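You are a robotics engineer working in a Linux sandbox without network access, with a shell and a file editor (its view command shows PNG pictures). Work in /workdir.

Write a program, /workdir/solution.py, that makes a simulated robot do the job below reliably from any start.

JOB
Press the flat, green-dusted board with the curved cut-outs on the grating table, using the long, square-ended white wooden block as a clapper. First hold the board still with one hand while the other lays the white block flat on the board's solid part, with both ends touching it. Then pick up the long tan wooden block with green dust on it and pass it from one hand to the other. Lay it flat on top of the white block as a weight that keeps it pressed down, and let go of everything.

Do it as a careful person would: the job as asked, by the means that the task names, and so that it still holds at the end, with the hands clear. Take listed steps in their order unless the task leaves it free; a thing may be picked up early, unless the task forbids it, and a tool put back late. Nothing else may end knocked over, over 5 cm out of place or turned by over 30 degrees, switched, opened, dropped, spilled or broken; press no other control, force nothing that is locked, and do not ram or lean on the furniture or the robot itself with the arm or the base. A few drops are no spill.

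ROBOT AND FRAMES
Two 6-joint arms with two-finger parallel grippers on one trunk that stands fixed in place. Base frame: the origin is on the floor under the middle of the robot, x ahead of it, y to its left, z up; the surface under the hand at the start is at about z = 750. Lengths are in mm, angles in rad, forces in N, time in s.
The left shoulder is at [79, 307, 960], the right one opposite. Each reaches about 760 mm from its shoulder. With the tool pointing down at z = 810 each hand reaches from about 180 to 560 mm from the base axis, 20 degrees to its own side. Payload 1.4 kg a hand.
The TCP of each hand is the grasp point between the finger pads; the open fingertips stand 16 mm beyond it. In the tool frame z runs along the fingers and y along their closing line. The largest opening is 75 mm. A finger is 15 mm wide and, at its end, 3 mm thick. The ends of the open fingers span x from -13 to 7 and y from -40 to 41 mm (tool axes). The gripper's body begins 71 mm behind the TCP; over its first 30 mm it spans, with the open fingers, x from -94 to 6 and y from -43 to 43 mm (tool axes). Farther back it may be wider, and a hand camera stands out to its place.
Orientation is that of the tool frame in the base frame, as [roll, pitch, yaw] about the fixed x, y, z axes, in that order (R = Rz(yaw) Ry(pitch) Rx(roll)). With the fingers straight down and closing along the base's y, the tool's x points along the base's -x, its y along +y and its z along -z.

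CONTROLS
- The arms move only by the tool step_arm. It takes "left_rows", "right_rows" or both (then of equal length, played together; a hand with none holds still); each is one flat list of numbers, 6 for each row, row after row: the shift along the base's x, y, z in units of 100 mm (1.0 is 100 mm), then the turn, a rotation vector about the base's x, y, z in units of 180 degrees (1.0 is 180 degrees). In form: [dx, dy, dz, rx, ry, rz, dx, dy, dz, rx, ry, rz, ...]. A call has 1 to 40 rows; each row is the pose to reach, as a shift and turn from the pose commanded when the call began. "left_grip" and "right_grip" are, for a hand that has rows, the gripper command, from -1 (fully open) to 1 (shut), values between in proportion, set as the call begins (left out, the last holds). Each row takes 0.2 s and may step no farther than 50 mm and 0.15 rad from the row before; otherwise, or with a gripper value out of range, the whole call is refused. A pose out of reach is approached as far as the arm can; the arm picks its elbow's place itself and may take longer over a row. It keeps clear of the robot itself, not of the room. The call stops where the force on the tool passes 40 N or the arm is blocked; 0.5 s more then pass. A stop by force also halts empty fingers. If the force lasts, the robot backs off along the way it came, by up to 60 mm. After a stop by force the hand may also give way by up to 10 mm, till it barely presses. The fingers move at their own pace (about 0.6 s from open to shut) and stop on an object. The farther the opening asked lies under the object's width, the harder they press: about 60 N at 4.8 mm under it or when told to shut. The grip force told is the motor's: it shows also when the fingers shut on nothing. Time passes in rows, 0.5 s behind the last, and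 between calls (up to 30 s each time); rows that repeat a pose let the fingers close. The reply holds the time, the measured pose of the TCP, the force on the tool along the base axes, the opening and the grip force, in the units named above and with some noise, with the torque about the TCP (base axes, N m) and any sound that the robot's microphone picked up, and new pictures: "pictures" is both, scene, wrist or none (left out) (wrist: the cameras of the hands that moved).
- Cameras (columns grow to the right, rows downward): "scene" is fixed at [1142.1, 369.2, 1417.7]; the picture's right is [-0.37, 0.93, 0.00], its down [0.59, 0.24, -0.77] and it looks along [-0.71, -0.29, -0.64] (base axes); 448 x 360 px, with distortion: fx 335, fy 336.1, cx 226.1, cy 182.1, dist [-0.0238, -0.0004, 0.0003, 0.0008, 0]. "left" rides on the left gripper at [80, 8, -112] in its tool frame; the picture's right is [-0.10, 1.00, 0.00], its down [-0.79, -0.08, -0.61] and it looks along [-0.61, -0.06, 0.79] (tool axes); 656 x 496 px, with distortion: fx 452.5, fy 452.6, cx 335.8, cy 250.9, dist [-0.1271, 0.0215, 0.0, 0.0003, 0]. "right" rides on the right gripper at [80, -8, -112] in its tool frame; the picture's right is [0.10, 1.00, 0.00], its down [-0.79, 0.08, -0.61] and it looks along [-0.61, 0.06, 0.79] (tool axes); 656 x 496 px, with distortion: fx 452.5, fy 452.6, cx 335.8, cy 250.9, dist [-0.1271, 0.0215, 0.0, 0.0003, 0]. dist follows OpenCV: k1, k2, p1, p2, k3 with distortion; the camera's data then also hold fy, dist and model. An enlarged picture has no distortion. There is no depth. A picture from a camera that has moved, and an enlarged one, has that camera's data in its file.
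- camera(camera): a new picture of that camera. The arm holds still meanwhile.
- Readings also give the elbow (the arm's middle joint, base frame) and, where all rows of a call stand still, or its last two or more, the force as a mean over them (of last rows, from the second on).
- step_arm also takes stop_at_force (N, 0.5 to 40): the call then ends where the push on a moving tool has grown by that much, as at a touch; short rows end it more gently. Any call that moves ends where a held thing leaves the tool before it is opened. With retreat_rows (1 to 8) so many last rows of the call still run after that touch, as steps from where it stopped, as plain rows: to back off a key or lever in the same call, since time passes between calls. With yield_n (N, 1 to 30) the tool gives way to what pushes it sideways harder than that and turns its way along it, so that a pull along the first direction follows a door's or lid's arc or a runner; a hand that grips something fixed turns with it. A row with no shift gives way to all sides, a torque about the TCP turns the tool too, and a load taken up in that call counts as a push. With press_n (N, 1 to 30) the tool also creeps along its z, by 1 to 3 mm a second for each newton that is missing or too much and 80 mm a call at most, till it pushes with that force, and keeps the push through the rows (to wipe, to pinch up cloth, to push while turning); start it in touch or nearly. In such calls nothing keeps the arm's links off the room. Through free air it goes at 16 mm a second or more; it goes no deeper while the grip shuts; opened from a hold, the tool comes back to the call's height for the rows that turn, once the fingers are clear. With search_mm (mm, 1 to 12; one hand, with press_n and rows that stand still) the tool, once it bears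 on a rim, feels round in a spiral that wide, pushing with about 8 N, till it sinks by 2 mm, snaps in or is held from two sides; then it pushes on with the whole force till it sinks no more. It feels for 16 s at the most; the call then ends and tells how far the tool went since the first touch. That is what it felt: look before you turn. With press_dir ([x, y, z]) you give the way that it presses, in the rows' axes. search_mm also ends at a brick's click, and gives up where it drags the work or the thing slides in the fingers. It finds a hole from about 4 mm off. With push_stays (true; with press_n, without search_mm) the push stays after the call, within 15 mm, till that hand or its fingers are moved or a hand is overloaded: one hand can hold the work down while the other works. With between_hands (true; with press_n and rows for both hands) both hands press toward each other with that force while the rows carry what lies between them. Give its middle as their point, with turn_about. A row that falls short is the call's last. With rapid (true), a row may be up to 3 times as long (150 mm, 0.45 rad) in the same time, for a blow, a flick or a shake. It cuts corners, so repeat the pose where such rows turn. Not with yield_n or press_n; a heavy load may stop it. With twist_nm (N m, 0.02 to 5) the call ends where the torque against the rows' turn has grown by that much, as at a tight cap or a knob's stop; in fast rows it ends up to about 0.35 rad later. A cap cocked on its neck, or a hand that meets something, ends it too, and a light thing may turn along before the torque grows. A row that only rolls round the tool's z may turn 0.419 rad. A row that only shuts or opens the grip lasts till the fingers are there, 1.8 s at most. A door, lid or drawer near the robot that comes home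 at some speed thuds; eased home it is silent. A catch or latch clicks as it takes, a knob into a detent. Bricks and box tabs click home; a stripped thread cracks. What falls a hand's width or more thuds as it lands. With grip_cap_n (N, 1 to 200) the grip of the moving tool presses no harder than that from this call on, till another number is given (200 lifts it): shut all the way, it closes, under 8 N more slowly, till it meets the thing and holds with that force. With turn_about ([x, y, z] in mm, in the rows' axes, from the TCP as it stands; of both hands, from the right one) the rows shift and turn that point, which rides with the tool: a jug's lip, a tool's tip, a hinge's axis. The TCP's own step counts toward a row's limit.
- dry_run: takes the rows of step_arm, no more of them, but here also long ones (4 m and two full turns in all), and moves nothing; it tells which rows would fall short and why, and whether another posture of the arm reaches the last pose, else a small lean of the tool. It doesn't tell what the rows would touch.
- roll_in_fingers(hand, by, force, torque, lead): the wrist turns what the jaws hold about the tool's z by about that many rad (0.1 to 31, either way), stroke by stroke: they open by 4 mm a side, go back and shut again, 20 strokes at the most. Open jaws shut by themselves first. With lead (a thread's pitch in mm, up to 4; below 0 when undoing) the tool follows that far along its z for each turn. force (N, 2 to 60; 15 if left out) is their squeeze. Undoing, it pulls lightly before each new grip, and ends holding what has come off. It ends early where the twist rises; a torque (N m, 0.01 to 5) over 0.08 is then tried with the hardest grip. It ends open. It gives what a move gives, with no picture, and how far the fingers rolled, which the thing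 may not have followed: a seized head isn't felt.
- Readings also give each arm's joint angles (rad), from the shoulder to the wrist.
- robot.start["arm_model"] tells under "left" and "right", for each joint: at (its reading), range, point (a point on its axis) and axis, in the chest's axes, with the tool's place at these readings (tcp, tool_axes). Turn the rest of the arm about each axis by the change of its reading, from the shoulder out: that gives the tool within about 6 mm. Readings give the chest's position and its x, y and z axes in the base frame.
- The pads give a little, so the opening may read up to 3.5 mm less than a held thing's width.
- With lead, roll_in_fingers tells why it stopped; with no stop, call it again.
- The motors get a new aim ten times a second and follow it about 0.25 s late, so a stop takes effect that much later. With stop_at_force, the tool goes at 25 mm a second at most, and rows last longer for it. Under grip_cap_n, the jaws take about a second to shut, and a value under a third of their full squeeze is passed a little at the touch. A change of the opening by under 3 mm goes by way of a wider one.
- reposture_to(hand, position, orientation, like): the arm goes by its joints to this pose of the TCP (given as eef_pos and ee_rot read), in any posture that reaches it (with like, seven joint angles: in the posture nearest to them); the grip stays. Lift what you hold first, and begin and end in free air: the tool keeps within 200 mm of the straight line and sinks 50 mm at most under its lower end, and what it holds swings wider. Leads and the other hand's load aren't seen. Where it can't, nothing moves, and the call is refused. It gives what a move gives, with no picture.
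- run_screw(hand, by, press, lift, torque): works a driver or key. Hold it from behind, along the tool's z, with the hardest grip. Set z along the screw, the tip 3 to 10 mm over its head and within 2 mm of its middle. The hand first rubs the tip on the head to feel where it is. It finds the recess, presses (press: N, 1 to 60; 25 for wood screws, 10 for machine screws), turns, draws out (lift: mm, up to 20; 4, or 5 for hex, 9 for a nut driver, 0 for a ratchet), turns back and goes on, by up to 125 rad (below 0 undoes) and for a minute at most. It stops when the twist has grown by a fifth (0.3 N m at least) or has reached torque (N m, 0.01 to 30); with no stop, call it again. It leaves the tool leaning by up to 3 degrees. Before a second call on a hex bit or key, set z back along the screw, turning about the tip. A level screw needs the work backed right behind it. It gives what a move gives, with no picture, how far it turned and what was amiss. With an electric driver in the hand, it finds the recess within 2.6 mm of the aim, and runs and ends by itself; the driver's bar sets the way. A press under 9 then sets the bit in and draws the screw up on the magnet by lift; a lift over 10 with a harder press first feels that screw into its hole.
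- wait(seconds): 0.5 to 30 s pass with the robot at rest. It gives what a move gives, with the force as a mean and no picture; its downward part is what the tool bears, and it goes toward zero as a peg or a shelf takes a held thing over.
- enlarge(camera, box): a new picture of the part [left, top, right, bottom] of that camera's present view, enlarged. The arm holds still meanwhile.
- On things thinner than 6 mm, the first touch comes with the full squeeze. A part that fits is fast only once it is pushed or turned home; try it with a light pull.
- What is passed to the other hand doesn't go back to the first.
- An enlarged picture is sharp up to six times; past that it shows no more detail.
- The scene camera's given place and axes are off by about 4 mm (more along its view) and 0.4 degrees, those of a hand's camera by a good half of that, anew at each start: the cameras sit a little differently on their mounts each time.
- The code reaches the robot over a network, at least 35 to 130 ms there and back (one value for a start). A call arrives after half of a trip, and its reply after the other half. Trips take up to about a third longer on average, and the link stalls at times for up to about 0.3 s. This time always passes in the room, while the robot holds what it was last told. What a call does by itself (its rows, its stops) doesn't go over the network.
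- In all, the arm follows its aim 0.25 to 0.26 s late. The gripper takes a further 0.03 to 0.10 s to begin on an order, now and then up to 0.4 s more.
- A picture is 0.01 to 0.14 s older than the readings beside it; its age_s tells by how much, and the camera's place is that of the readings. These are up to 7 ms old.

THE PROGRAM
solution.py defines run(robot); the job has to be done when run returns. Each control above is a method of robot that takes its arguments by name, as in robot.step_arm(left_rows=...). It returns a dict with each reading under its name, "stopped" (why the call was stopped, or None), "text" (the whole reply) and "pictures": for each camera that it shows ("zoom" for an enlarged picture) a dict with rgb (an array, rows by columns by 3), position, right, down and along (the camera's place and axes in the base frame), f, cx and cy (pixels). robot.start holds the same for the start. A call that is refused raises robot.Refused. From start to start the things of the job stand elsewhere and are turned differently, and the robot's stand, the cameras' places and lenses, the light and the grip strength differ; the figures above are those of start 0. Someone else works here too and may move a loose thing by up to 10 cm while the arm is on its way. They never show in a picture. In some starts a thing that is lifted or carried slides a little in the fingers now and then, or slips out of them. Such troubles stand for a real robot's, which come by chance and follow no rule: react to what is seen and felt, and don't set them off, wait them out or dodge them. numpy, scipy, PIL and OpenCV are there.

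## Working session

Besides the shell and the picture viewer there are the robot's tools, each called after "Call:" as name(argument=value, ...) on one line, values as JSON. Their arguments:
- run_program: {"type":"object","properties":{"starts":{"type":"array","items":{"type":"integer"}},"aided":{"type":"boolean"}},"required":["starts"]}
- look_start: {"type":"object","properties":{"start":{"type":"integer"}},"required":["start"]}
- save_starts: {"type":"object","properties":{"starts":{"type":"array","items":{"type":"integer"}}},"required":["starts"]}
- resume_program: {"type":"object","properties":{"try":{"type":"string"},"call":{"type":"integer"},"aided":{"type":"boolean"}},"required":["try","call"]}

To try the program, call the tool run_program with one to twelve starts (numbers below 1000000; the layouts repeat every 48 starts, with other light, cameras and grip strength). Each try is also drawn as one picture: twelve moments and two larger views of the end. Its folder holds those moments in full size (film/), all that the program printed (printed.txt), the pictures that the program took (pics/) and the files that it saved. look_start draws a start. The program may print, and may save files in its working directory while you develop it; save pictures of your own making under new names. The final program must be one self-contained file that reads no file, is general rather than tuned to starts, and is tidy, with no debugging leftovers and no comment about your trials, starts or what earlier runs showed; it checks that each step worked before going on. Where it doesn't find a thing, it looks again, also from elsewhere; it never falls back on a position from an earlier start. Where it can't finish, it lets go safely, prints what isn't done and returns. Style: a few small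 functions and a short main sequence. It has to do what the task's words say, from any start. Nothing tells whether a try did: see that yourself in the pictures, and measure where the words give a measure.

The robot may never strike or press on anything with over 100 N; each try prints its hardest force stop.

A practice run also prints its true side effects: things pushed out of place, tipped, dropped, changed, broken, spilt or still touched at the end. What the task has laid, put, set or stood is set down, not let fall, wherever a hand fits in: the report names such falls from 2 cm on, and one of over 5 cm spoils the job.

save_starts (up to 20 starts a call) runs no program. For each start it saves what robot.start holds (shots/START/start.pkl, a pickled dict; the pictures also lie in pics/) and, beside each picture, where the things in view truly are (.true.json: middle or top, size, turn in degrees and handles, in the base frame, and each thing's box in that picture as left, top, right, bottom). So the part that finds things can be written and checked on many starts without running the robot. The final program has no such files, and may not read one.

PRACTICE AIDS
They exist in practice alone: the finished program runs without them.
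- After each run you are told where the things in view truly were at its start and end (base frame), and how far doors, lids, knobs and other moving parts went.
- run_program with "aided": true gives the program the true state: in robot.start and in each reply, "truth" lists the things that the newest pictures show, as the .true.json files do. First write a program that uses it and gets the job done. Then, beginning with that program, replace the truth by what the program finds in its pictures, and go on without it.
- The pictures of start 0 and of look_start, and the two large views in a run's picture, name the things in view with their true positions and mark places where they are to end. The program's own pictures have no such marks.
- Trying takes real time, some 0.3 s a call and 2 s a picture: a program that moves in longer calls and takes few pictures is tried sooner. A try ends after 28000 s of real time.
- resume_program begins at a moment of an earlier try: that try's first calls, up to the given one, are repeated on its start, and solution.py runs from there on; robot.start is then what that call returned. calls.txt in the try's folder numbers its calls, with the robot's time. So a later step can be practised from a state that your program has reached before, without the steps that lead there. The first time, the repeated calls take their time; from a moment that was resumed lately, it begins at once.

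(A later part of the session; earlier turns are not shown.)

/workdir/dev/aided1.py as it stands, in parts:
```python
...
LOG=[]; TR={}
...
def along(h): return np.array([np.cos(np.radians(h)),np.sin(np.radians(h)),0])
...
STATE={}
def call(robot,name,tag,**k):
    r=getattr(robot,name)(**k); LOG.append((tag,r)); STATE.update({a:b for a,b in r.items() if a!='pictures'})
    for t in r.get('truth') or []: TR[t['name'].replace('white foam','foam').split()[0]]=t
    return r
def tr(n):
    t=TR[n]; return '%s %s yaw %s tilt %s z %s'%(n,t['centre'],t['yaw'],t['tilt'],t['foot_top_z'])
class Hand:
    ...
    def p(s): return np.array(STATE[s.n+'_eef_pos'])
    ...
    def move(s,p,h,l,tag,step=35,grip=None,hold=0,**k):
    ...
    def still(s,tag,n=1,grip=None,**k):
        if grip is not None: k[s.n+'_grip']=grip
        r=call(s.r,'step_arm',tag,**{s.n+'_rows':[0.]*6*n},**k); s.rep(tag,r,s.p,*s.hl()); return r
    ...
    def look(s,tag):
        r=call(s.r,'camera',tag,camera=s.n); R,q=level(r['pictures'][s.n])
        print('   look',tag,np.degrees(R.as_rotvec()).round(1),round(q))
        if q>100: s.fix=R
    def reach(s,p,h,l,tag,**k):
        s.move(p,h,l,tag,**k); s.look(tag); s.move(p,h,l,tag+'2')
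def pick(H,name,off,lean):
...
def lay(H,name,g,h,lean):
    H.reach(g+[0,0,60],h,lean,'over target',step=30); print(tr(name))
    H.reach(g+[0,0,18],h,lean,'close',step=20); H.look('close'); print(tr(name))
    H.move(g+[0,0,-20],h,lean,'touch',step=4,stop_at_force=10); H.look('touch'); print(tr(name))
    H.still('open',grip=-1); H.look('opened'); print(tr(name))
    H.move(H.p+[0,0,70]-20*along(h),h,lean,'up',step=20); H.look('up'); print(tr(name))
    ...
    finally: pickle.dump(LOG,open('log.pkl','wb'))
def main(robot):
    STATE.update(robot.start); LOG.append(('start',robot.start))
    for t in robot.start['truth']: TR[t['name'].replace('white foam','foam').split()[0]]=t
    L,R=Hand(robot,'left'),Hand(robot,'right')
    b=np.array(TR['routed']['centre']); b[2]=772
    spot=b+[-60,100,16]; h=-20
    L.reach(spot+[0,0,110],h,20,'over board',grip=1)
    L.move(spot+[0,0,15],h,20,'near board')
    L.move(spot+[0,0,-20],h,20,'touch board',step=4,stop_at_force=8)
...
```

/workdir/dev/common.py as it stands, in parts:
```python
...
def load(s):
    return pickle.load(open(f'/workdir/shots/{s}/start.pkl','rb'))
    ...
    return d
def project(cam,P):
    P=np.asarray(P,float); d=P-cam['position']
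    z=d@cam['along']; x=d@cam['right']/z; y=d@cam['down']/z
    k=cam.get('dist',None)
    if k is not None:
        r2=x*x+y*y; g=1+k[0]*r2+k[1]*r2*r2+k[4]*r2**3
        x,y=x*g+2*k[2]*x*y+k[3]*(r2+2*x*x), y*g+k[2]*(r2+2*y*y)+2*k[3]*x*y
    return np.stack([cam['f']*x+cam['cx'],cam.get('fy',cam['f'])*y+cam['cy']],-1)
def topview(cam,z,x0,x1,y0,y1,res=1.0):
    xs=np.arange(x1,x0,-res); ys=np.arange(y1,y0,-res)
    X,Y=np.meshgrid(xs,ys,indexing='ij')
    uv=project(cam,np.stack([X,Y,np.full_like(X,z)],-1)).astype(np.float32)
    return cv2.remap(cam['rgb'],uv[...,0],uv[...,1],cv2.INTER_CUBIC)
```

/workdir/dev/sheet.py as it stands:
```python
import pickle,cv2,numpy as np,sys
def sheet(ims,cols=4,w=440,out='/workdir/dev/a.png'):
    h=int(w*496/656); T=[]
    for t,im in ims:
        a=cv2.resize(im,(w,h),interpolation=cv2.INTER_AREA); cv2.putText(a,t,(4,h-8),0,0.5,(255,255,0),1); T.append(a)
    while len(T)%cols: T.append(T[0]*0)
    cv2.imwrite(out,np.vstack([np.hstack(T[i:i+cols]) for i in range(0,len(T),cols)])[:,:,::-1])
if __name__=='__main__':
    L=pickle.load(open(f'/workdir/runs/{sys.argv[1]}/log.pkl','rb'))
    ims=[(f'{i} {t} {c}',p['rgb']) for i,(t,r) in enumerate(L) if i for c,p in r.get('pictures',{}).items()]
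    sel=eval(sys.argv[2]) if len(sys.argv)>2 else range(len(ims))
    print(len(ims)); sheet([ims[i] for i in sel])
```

View /workdir/dev/a.png

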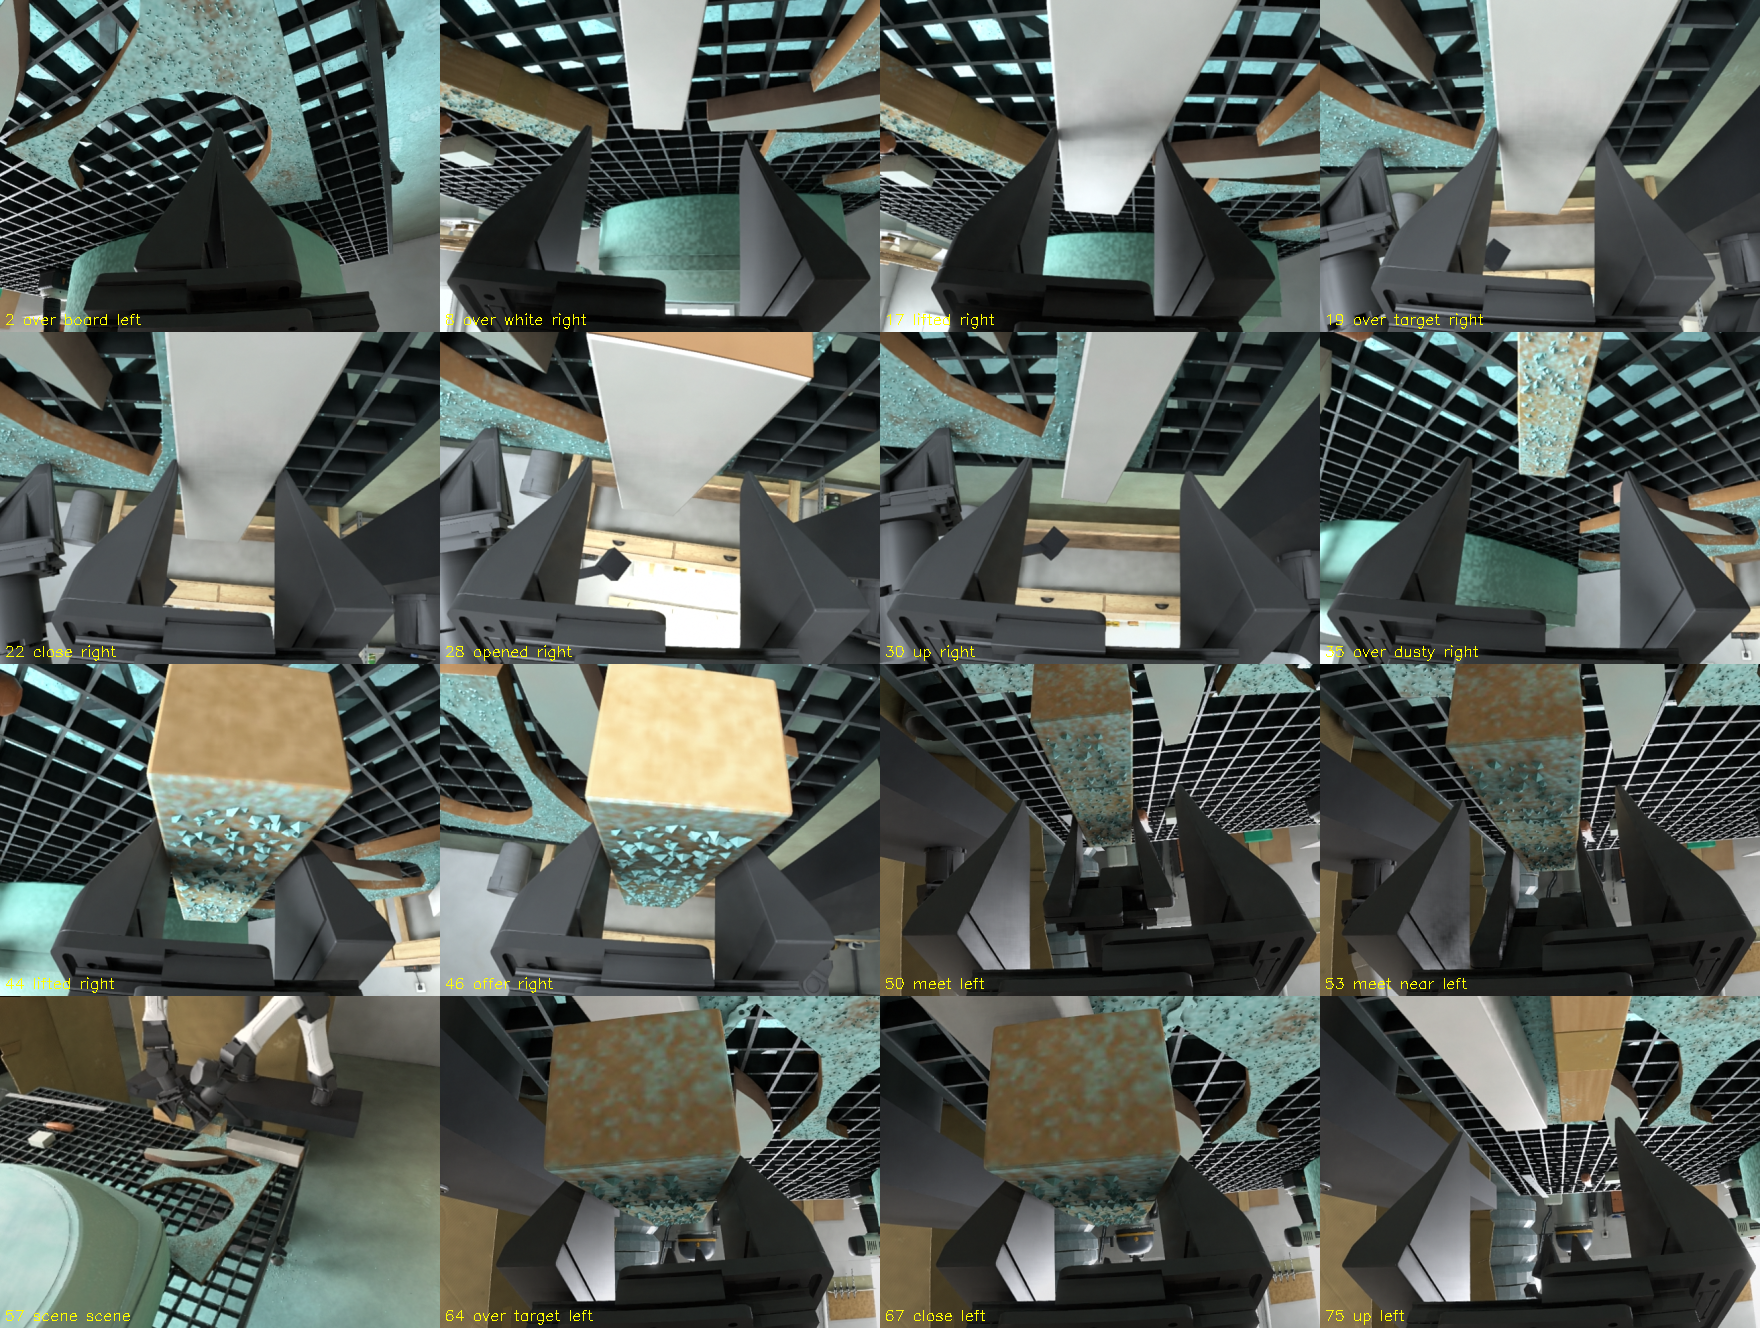

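```bash
cd /workdir/dev; python3 -c "
import pickle,cv2,numpy as np
L=pickle.load(open('/workdir/runs/007_start0/log.pkl','rb'))
ims=[(f'{i} {t} {c}',p['rgb']) for i,(t,r) in enumerate(L) if i for c,p in r.get('pictures',{}).items()]
L0=pickle.load(open('/workdir/runs/004_start0/log.pkl','rb'))
a=L0[-1][1]['pictures']['left']['rgb']
L1=pickle.load(open('/workdir/runs/006_start0/log.pkl','rb'))
im1=[(f'{i} {t} {c}',p['rgb']) for i,(t,r) in enumerate(L1) if i for c,p in r.get('pictures',{}).items()]
from sheet import sheet
sheet([('before',a),im1[10],im1[11],im1[-1],ims[17],ims[23]],cols=3,w=656)
"
```

```text
(no output)
```

View /workdir/dev/a.png

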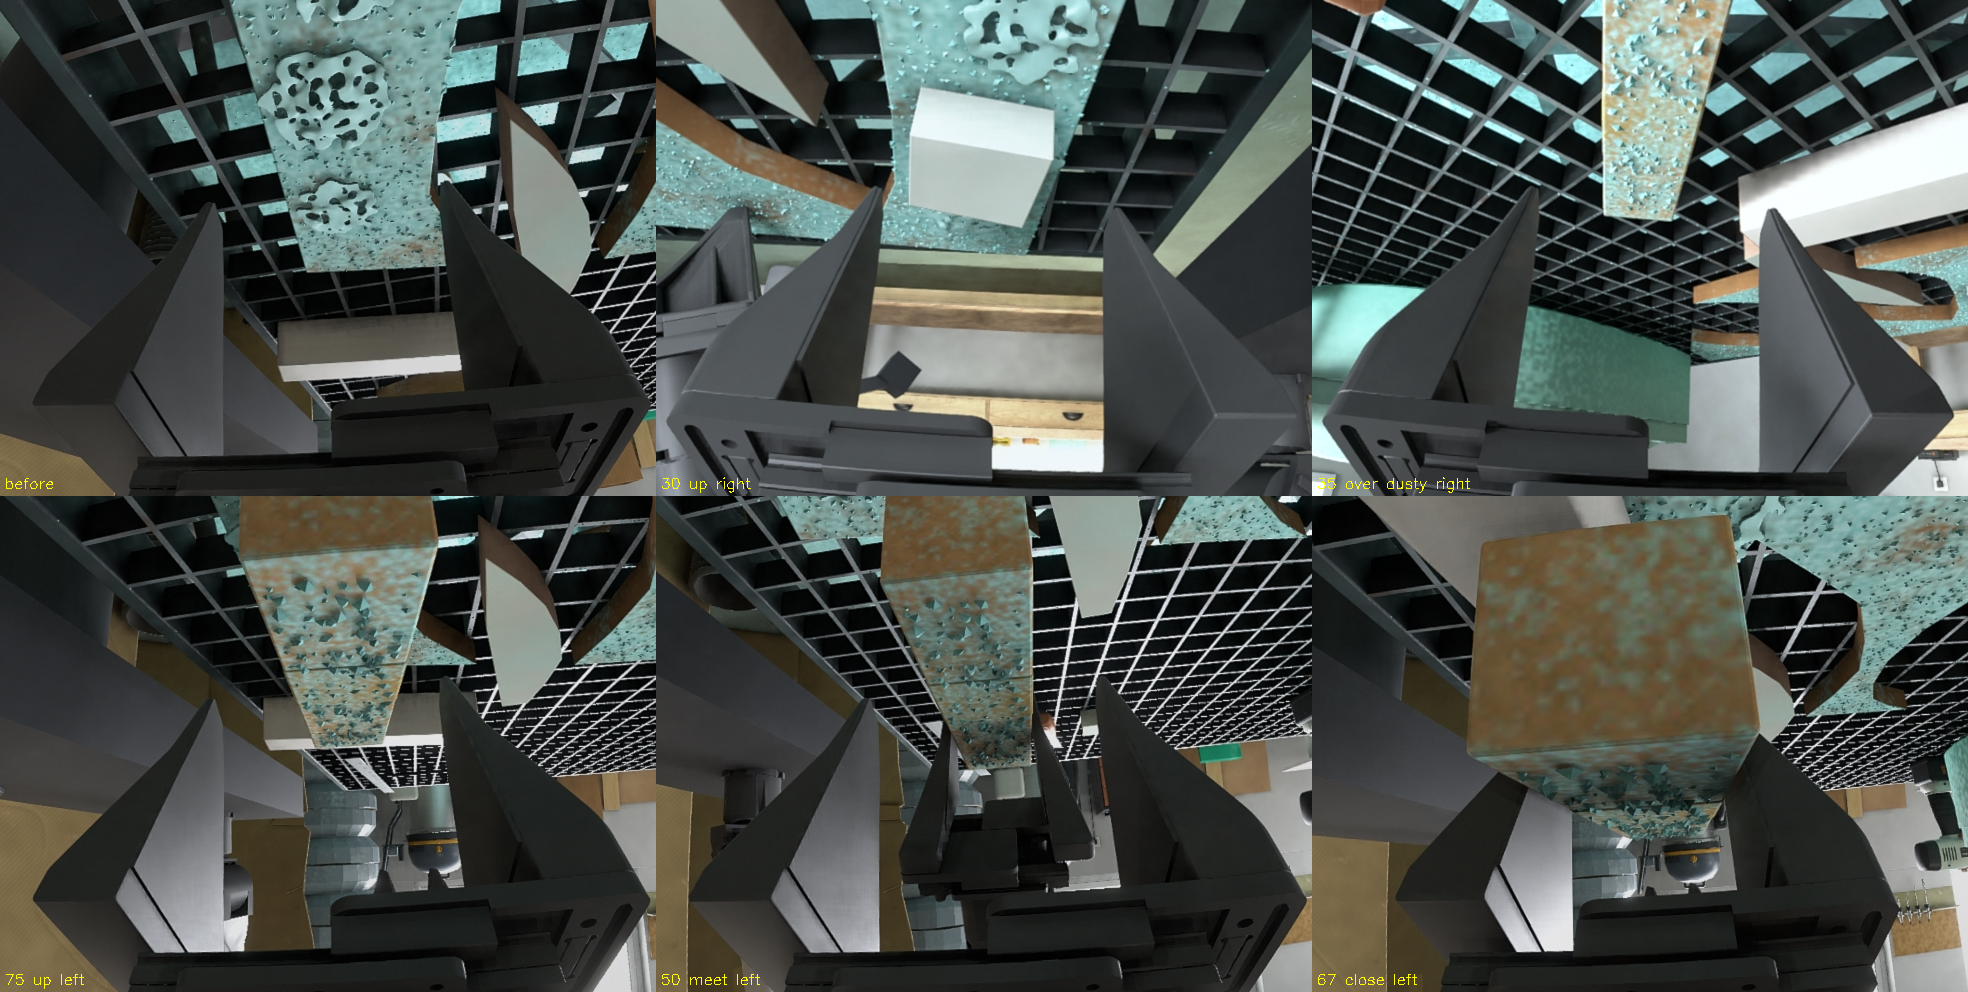

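```bash
cd /workdir; python3 - <<'E'
s=open('dev/aided1.py').read()
s=s[:s.index('def main(robot)')]+'''
def project(cam,P):
    P=np.asarray(P,float); d=P-cam['position']
    z=d@cam['along']; x=d@cam['right']/z; y=d@cam['down']/z
    return np.stack([cam['f']*x+cam['cx'],cam.get('fy',cam['f'])*y+cam['cy']],-1)
def zoom(robot,c,half,tag):
    cam=robot.start['pictures']['scene']
    uv=project(cam,[[c[0]+a*half[0],c[1]+b*half[1],780] for a in (-1,1) for b in (-1,1)])
    lo=np.clip(uv.min(0),0,[448,360]); hi=np.clip(uv.max(0),0,[448,360])
    call(robot,'enlarge',tag,camera='scene',box=[int(lo[0]),int(lo[1]),int(hi[0]),int(hi[1])])
def watch(robot,c,n=6):
    for i in range(n):
        call(robot,'wait','wait',seconds=1.5); 
        if i in (0,n-1): zoom(robot,c,[110,160],'watch')
        print(tr('white'))
def main(robot):
    STATE.update(robot.start); LOG.append(('start',robot.start))
    for t in robot.start['truth']: TR[t['name'].replace('white foam','foam').split()[0]]=t
    L,R=Hand(robot,'left'),Hand(robot,'right')
    b=np.array(TR['routed']['centre']); b[2]=772
    w=b+[-230,5,25]
    zoom(robot,w,[110,160],'before')
    pick(R,'white',45,28)
    lay(R,'white',w-45*along(85),85,28)
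    R.move(R.p+[0,-100,50],85,28,'away')
    watch(robot,w)
    pick(R,'white',45,28)
    m=np.array([360,-120,880.])
    R.reach(m-45*along(90),90,28,'offer',step=30); R.look('offer'); print(tr('white'))
    zoom(robot,w,[110,160],'after')
    L.reach(m+45*along(90)+[0,60,60],-90,38,'meet')
    c=np.array(TR['white']['centre']); y=TR['white']['yaw']%180; print(tr('white'))
    g=c+48*along(y)+[0,0,0]
    L.move(g+[0,25,30],y-180,38,'meet near');L.look('meet near')
    L.move(g,y-180,38,'meet in',step=15);L.move(g,y-180,38,'meet in2');L.look('meet in'); print(tr('white'))
    L.still('shut',grip=1); R.still('open',grip=-1); L.look('taken'); print(tr('white'))
    R.move(R.p+[0,-60,60],90,28,'back',step=20)
    R.move([330,-250,950],45,10,'back',step=40)
    w=b+[-62,120,25]
    lay(L,'white',w-48*along(-6),-6,38)
    L.move([330,300,950],-45,10,'back',step=40)
    watch(robot,w)
'''
open('solution.py','w').write(s)
E
```

```text
(no output)
```

Call:
run_program(starts=[3], aided=true)

```text
start 3: the program ran to its end; ended at 91 s after 85 calls; force stops 1, the hardest at 40 N; side effects: none; picture: runs/008_start3/film.png
truly, at the start (base frame, mm): routed offcut middle [584.0, 4.0, 761.0], turned -180.0 degrees; white wooden block middle [360.0, -259.0, 774.0], turned 0.0 degrees; dusty wooden block middle [269.0, -438.0, 772.0], turned 75.0 degrees; thin wooden sliver middle [476.0, -93.0, 764.0], turned 180.0 degrees
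truly, at the end (base frame, mm): routed offcut middle [583.0, 3.0, 761.0], turned 180.0 degrees; white wooden block middle [529.0, 119.0, 796.0], turned 174.0 degrees; dusty wooden block middle [269.0, -438.0, 772.0], turned 75.0 degrees; thin wooden sliver middle [476.0, -93.0, 764.0], turned 180.0 degrees
8 0.0  ['stops so far: 1, the hardest at 40 N']
 63.1 back right p [ 331.9 -251.5  954.4] err [ 1.9 -1.5  4.4] [-0.2 -1.1  1. ] F [-3.8, -0.9, -1.3] T [0.03, -0.06, 0.06] w 74.8 0.1  ['stops so far: 1, the hardest at 40 N']
 66.1 over target left p [460.2 127.3 844.3] err [-14.1  -1.7 -12.7] [ 2.2  2.4 -1. ] F [-6.9, 3.7, 0.0] T [0.03, 0.17, -0.04] w 49.7 52.4  ['stops so far: 1, the hardest at 40 N']
   look over target [-1.  -0.9 -0.2] 402
 67.2 over target2 left p [475.6 128.3 856.3] err [ 1.3 -0.7 -0.7] [-0.2  0.2 -0.2] F [-4.2, 2.1, 0.2] T [-0.04, 0.05, -0.08] w 49.7 52.6  ['stops so far: 1, the hardest at 40 N']
white [520.0, 122.0, 856.0] yaw 174.0 tilt 3 z [826.0, 886.0]
 68.5 close left p [475.6 129.6 818.8] err [1.3 0.6 3.8] [-0.1 -0.2  0.2] F [-1.3, 1.0, -0.6] T [0.06, 0.24, -0.02] w 49.5 52.7  ['stops so far: 1, the hardest at 40 N']
   look close [-0.7 -0.7  0.3] 301
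 69.5 close2 left p [474.6 129.4 816.1] err [0.3 0.4 1.1] [-0.1 -0.2  0.3] F [1.2, -0.8, -0.1] T [0.02, 0.2, -0.02] w 49.5 52.3  ['stops so far: 1, the hardest at 40 N']
   look close [-0.5 -0.8  0.1] 339
white [519.0, 123.0, 817.0] yaw 174.0 tilt 2 z [788.0, 845.0]
 72.3 touch left p [483.9 125.5 793.4] err [ 9.6 -3.5 16.4] [-0.6 -2.6  0. ] F [-2.0, 0.3, 5.7] T [0.13, 0.3, 0.06] w 49.5 52.3  ['stops so far: 1, the hardest at 40 N']
   look touch [-0.6 -0.9  0.4] 404
white [529.0, 119.0, 796.0] yaw 174.0 tilt 1 z [772.0, 821.0]
 73.9 open left p [483.8 125.4 793.9] err [0. 0. 0.] [-0.4  0.  -0. ] F [0.3, -0.2, -0.6] T [0.0, 0.03, -0.01] w 74.7 0.1  ['stops so far: 1, the hardest at 40 N']
   look opened [-0.6 -0.8  0.3] 438
white [529.0, 119.0, 796.0] yaw 174.0 tilt 0 z [772.0, 820.0]
 75.6 up left p [466.2 128.3 850.1] err [  2.3   0.8 -13.8] [ 0.1 -0.3 -0.2] F [-1.5, 0.5, -3.0] T [0.01, -0.08, -0.06] w 74.7 0.0  ['stops so far: 1, the hardest at 40 N']
   look up [-0.5 -1.1  0.3] 714
white [529.0, 119.0, 796.0] yaw 174.0 tilt 0 z [772.0, 820.0]
 77.8 back left p [329.1 297.4 953.1] err [-0.9 -2.6  3.1] [-0.8  0.3  0.7] F [1.4, -0.6, -1.0] T [-0.01, -0.04, 0.07] w 74.7 0.0  ['stops so far: 1, the hardest at 40 N']
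white [529.0, 119.0, 796.0] yaw 174.0 tilt 0 z [772.0, 820.0]
white [529.0, 119.0, 796.0] yaw 174.0 tilt 0 z [772.0, 820.0]
white [529.0, 119.0, 796.0] yaw 174.0 tilt 0 z [772.0, 820.0]
white [529.0, 119.0, 796.0] yaw 174.0 tilt 0 z [772.0, 820.0]
white [529.0, 119.0, 796.0] yaw 174.0 tilt 0 z [772.0, 820.0]
white [529.0, 119.0, 796.0] yaw 174.0 tilt 0 z [772.0, 820.0]
```

```bash
cd /workdir; grep -v "look" runs/008_start3/printed.txt | sed 's/ T \[[^]]*\]//' | cut -c1-170; cd dev; python3 -c "
import pickle,cv2,numpy as np
L=pickle.load(open('/workdir/runs/008_start3/log.pkl','rb'))
ims=[(f'{i} {t} {c}',p['rgb']) for i,(t,r) in enumerate(L) if i for c,p in r.get('pictures',{}).items() if c=='zoom']
from sheet import sheet
sheet(ims,cols=3,w=600)
"
```

```text
  1.7 over white right p [ 315.1 -258.9  885.3] err [0.1 0.1 0.3] [0.2 0.3 0.1] F [4.1, -0.6, 1.9] w 75.1 0.0  
  2.7 over white2 right p [ 314.8 -258.7  884.4] err [-0.2  0.3 -0.6] [-0.1  0.2  0.3] F [4.5, 0.2, -0.9] w 75.1 0.1  
  3.8 near right p [ 316.9 -259.1  818. ] err [ 1.9 -0.1  3. ] [ 0.1 -1.   0. ] F [0.9, 0.2, 3.9] w 75.1 0.2  
  5.0 down right p [ 313.6 -259.   774. ] err [-1.4  0.  -1. ] [-0.1 -0.  -0.3] F [0.7, -0.7, 2.6] w 75.1 0.1  
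  5.8 down2 right p [ 313.4 -259.3  773.6] err [-1.6 -0.3 -1.4] [-0.1  0.2 -0.2] F [-0.6, 0.3, -0.3] w 75.1 0.1  
  7.5 shut right p [ 313.5 -258.9  773.7] err [0. 0. 0.] [0.3 0.  0. ] F [-1.4, 0.3, -0.4] w 49.7 55.0  
white [360.0, -260.0, 774.0] yaw 0.0 tilt 0 z [750.0, 798.0]
  9.5 lift right p [ 302.3 -261.4  862. ] err [-12.7  -2.4 -13. ] [-0.7  3.6 -0.1] F [-2.2, -0.6, -5.7] w 49.7 55.3  
white [348.0, -263.0, 859.0] yaw 0.0 tilt 3 z [828.0, 890.0]
 12.9 over target right p [359.3 -45.1 860.3] err [ 9.2 -9.3  3.3] [ 0.9  1.3 -1. ] F [-5.5, -3.2, -2.6] w 49.7 54.8  
 13.8 over target2 right p [348.2 -34.2 857.2] err [-1.9  1.6  0.2] [0.5 0.4 0.4] F [-0.3, -2.2, -1.9] w 49.7 55.0  
white [355.0, 8.0, 857.0] yaw 86.0 tilt 1 z [830.0, 883.0]
 15.1 close right p [350.8 -34.7 818.4] err [0.7 1.1 3.4] [0.1 0.1 0.3] F [2.7, 1.6, -2.6] w 49.7 54.2  
 16.2 close2 right p [350.7 -35.7 814. ] err [ 0.6  0.1 -1. ] [-0.1 -0.4  0.2] F [3.3, 1.4, -0.8] w 49.7 55.0  
white [358.0, 5.0, 813.0] yaw 86.0 tilt 0 z [789.0, 837.0]
 19.0 touch right p [353.1 -34.1 798.3] err [ 3.   1.7 21.3] [ 0.1 -0.5 -0.1] F [-0.2, 0.3, 0.1] w 49.7 54.8 stopped in row 10 (right hand): the force on the tool changed
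white [362.0, 8.0, 798.0] yaw 85.0 tilt 1 z [773.0, 823.0]
 20.2 open right p [353.3 -34.3 798.2] err [0. 0. 0.] [-0.  -0.4 -0. ] F [-1.5, -1.2, 0.2] w 74.6 0.0  
white [363.0, 8.0, 798.0] yaw 84.0 tilt 2 z [772.0, 824.0]
 21.8 up right p [349.8 -55.  860.9] err [-1.8 -0.8 -7.3] [-0.6  0.2 -0.2] F [-1.5, 1.1, -2.6] w 74.6 0.0  
white [363.0, 8.0, 798.0] yaw 84.0 tilt 2 z [772.0, 823.0]
 23.4 away right p [ 353.7 -154.   914.5] err [3.9 1.  3.6] [ 0.2 -0.4  0. ] F [1.9, 1.5, -0.1] w 74.6 0.0  
white [363.0, 8.0, 798.0] yaw 84.0 tilt 2 z [772.0, 823.0]
white [363.0, 8.0, 798.0] yaw 84.0 tilt 2 z [772.0, 823.0]
white [363.0, 8.0, 798.0] yaw 84.0 tilt 2 z [772.0, 823.0]
white [363.0, 8.0, 798.0] yaw 84.0 tilt 2 z [772.0, 823.0]
white [363.0, 8.0, 798.0] yaw 84.0 tilt 2 z [772.0, 823.0]
white [363.0, 8.0, 798.0] yaw 84.0 tilt 2 z [772.0, 823.0]
 37.8 over white right p [353.6 -38.4 890.5] err [-4.7 -1.6  5.5] [0.5 0.4 0.5] F [-4.2, -3.6, -0.4] w 74.6 0.1  
 38.8 over white2 right p [357.3 -36.2 884.2] err [-1.   0.6 -0.8] [0.  0.5 0.1] F [-5.2, -3.6, -0.2] w 74.6 0.0  
 39.9 near right p [361.9 -32.8 820. ] err [3.6 4.  5. ] [ 0.5 -1.2 -0.3] F [0.4, -0.8, 2.9] w 74.6 0.1  
 41.1 down right p [359.7 -35.6 792.2] err [ 1.4  1.2 17.2] [ 0.  -0.2 -0.2] F [0.2, 0.4, 1.1] w 74.6 0.0 stopped in row 3 (right hand): the force on the tool passed its 
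 42.1 down2 right p [359.4 -35.9 790.5] err [ 1.1  0.9 15.5] [ 0.7  0.2 -0.3] F [-2.3, -3.3, 10.2] w 74.7 0.2  ['stops so far: 1, the hardest at 40 N']
 43.9 shut right p [361.9 -33.3 791.1] err [0. 0. 0.] [-0. -0. -0.] F [-2.3, -3.0, 9.0] w 50.3 55.0  ['stops so far: 1, the hardest at 40 N']
white [370.0, 10.0, 798.0] yaw 86.0 tilt 2 z [772.0, 823.0]
 45.7 lift right p [347.6 -50.1 842.1] err [-10.7 -13.3 -32.9] [-4.   2.5  0. ] F [-0.1, 0.6, -7.3] w 50.5 54.8  ['stops so far: 1, the hardest at 40 N']
white [355.0, -7.0, 843.0] yaw 86.0 tilt 6 z [809.0, 877.0]
 47.5 offer right p [ 359.2 -163.   882.5] err [-0.8  2.   2.5] [-0.3  0.3 -0.6] F [2.2, -0.2, -4.4] w 50.5 54.4  ['stops so far: 1, the hardest at 40 N']
 48.5 offer2 right p [ 360.4 -163.5  883.5] err [0.4 1.5 3.5] [ 0.8 -0.6  0.4] F [-2.4, 0.0, -4.5] w 50.5 54.3  ['stops so far: 1, the hardest at 40 N']
white [360.0, -115.0, 891.0] yaw 93.0 tilt 4 z [864.0, 918.0]
 52.5 meet left p [360.  -11.1 941.7] err [0.  3.9 1.7] [ 0.3 -0.2  0.5] F [-6.4, 4.1, -2.2] w 75.4 0.0  ['stops so far: 1, the hardest at 40 N']
 53.5 meet2 left p [361.  -15.8 939.9] err [ 1.  -0.8 -0.1] [-0.2 -0.2 -0. ] F [-6.6, 4.2, -1.2] w 75.4 0.1  ['stops so far: 1, the hardest at 40 N']
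white [361.0, -115.0, 891.0] yaw 93.0 tilt 4 z [864.0, 919.0]
 54.3 meet near left p [355.9 -44.  923.4] err [-2.6 -1.9  2.4] [-0.3  0.1 -1. ] F [-4.7, 3.5, -0.7] w 75.4 0.1  ['stops so far: 1, the hardest at 40 N']
 55.7 meet in left p [358.5 -65.  888.8] err [ 0.   2.1 -2.2] [0.2 0.5 0.2] F [-4.6, 5.0, 0.3] w 75.4 0.0  ['stops so far: 1, the hardest at 40 N']
 56.5 meet in2 left p [360.1 -68.4 890.9] err [ 1.6 -1.3 -0.1] [-0.1 -0.5  0.2] F [0.6, -0.1, 0.4] w 75.4 0.1  ['stops so far: 1, the hardest at 40 N']
white [361.0, -116.0, 892.0] yaw 93.0 tilt 4 z [865.0, 919.0]
 58.2 shut left p [359.4 -68.5 890.6] err [0. 0. 0.] [ 0.  -0.2  0. ] F [-2.2, 1.9, 0.8] w 50.3 54.5  ['stops so far: 1, the hardest at 40 N']
 59.2 open right p [ 364.1 -160.7  887. ] err [0. 0. 0.] [ 0.  -0.6 -0. ] F [-1.2, 0.1, -2.6] w 74.8 0.1  ['stops so far: 1, the hardest at 40 N']
white [359.0, -111.0, 886.0] yaw 93.0 tilt 4 z [854.0, 917.0]
 61.1 back right p [ 365.5 -216.6  949.4] err [1.4 4.1 2.4] [ 1.3  0.2 -0.6] F [0.0, 1.3, -2.4] w 74.8 0.0  ['stops so far: 1, the hardest at 40 N']
 63.1 back right p [ 331.9 -251.5  954.4] err [ 1.9 -1.5  4.4] [-0.2 -1.1  1. ] F [-3.8, -0.9, -1.3] w 74.8 0.1  ['stops so far: 1, the hardest at 40 N']
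 66.1 over target left p [460.2 127.3 844.3] err [-14.1  -1.7 -12.7] [ 2.2  2.4 -1. ] F [-6.9, 3.7, 0.0] w 49.7 52.4  ['stops so far: 1, the hardest at 40 N']
 67.2 over target2 left p [475.6 128.3 856.3] err [ 1.3 -0.7 -0.7] [-0.2  0.2 -0.2] F [-4.2, 2.1, 0.2] w 49.7 52.6  ['stops so far: 1, the hardest at 40 N']
white [520.0, 122.0, 856.0] yaw 174.0 tilt 3 z [826.0, 886.0]
 68.5 close left p [475.6 129.6 818.8] err [1.3 0.6 3.8] [-0.1 -0.2  0.2] F [-1.3, 1.0, -0.6] w 49.5 52.7  ['stops so far: 1, the hardest at 40 N']
 69.5 close2 left p [474.6 129.4 816.1] err [0.3 0.4 1.1] [-0.1 -0.2  0.3] F [1.2, -0.8, -0.1] w 49.5 52.3  ['stops so far: 1, the hardest at 40 N']
white [519.0, 123.0, 817.0] yaw 174.0 tilt 2 z [788.0, 845.0]
 72.3 touch left p [483.9 125.5 793.4] err [ 9.6 -3.5 16.4] [-0.6 -2.6  0. ] F [-2.0, 0.3, 5.7] w 49.5 52.3  ['stops so far: 1, the hardest at 40 N']
white [529.0, 119.0, 796.0] yaw 174.0 tilt 1 z [772.0, 821.0]
 73.9 open left p [483.8 125.4 793.9] err [0. 0. 0.] [-0.4  0.  -0. ] F [0.3, -0.2, -0.6] w 74.7 0.1  ['stops so far: 1, the hardest at 40 N']
white [529.0, 119.0, 796.0] yaw 174.0 tilt 0 z [772.0, 820.0]
 75.6 up left p [466.2 128.3 850.1] err [  2.3   0.8 -13.8] [ 0.1 -0.3 -0.2] F [-1.5, 0.5, -3.0] w 74.7 0.0  ['stops so far: 1, the hardest at 40 N']
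white [529.0, 119.0, 796.0] yaw 174.0 tilt 0 z [772.0, 820.0]
 77.8 back left p [329.1 297.4 953.1] err [-0.9 -2.6  3.1] [-0.8  0.3  0.7] F [1.4, -0.6, -1.0] w 74.7 0.0  ['stops so far: 1, the hardest at 40 N']
white [529.0, 119.0, 796.0] yaw 174.0 tilt 0 z [772.0, 820.0]
white [529.0, 119.0, 796.0] yaw 174.0 tilt 0 z [772.0, 820.0]
white [529.0, 119.0, 796.0] yaw 174.0 tilt 0 z [772.0, 820.0]
white [529.0, 119.0, 796.0] yaw 174.0 tilt 0 z [772.0, 820.0]
white [529.0, 119.0, 796.0] yaw 174.0 tilt 0 z [772.0, 820.0]
white [529.0, 119.0, 796.0] yaw 174.0 tilt 0 z [772.0, 820.0]
```

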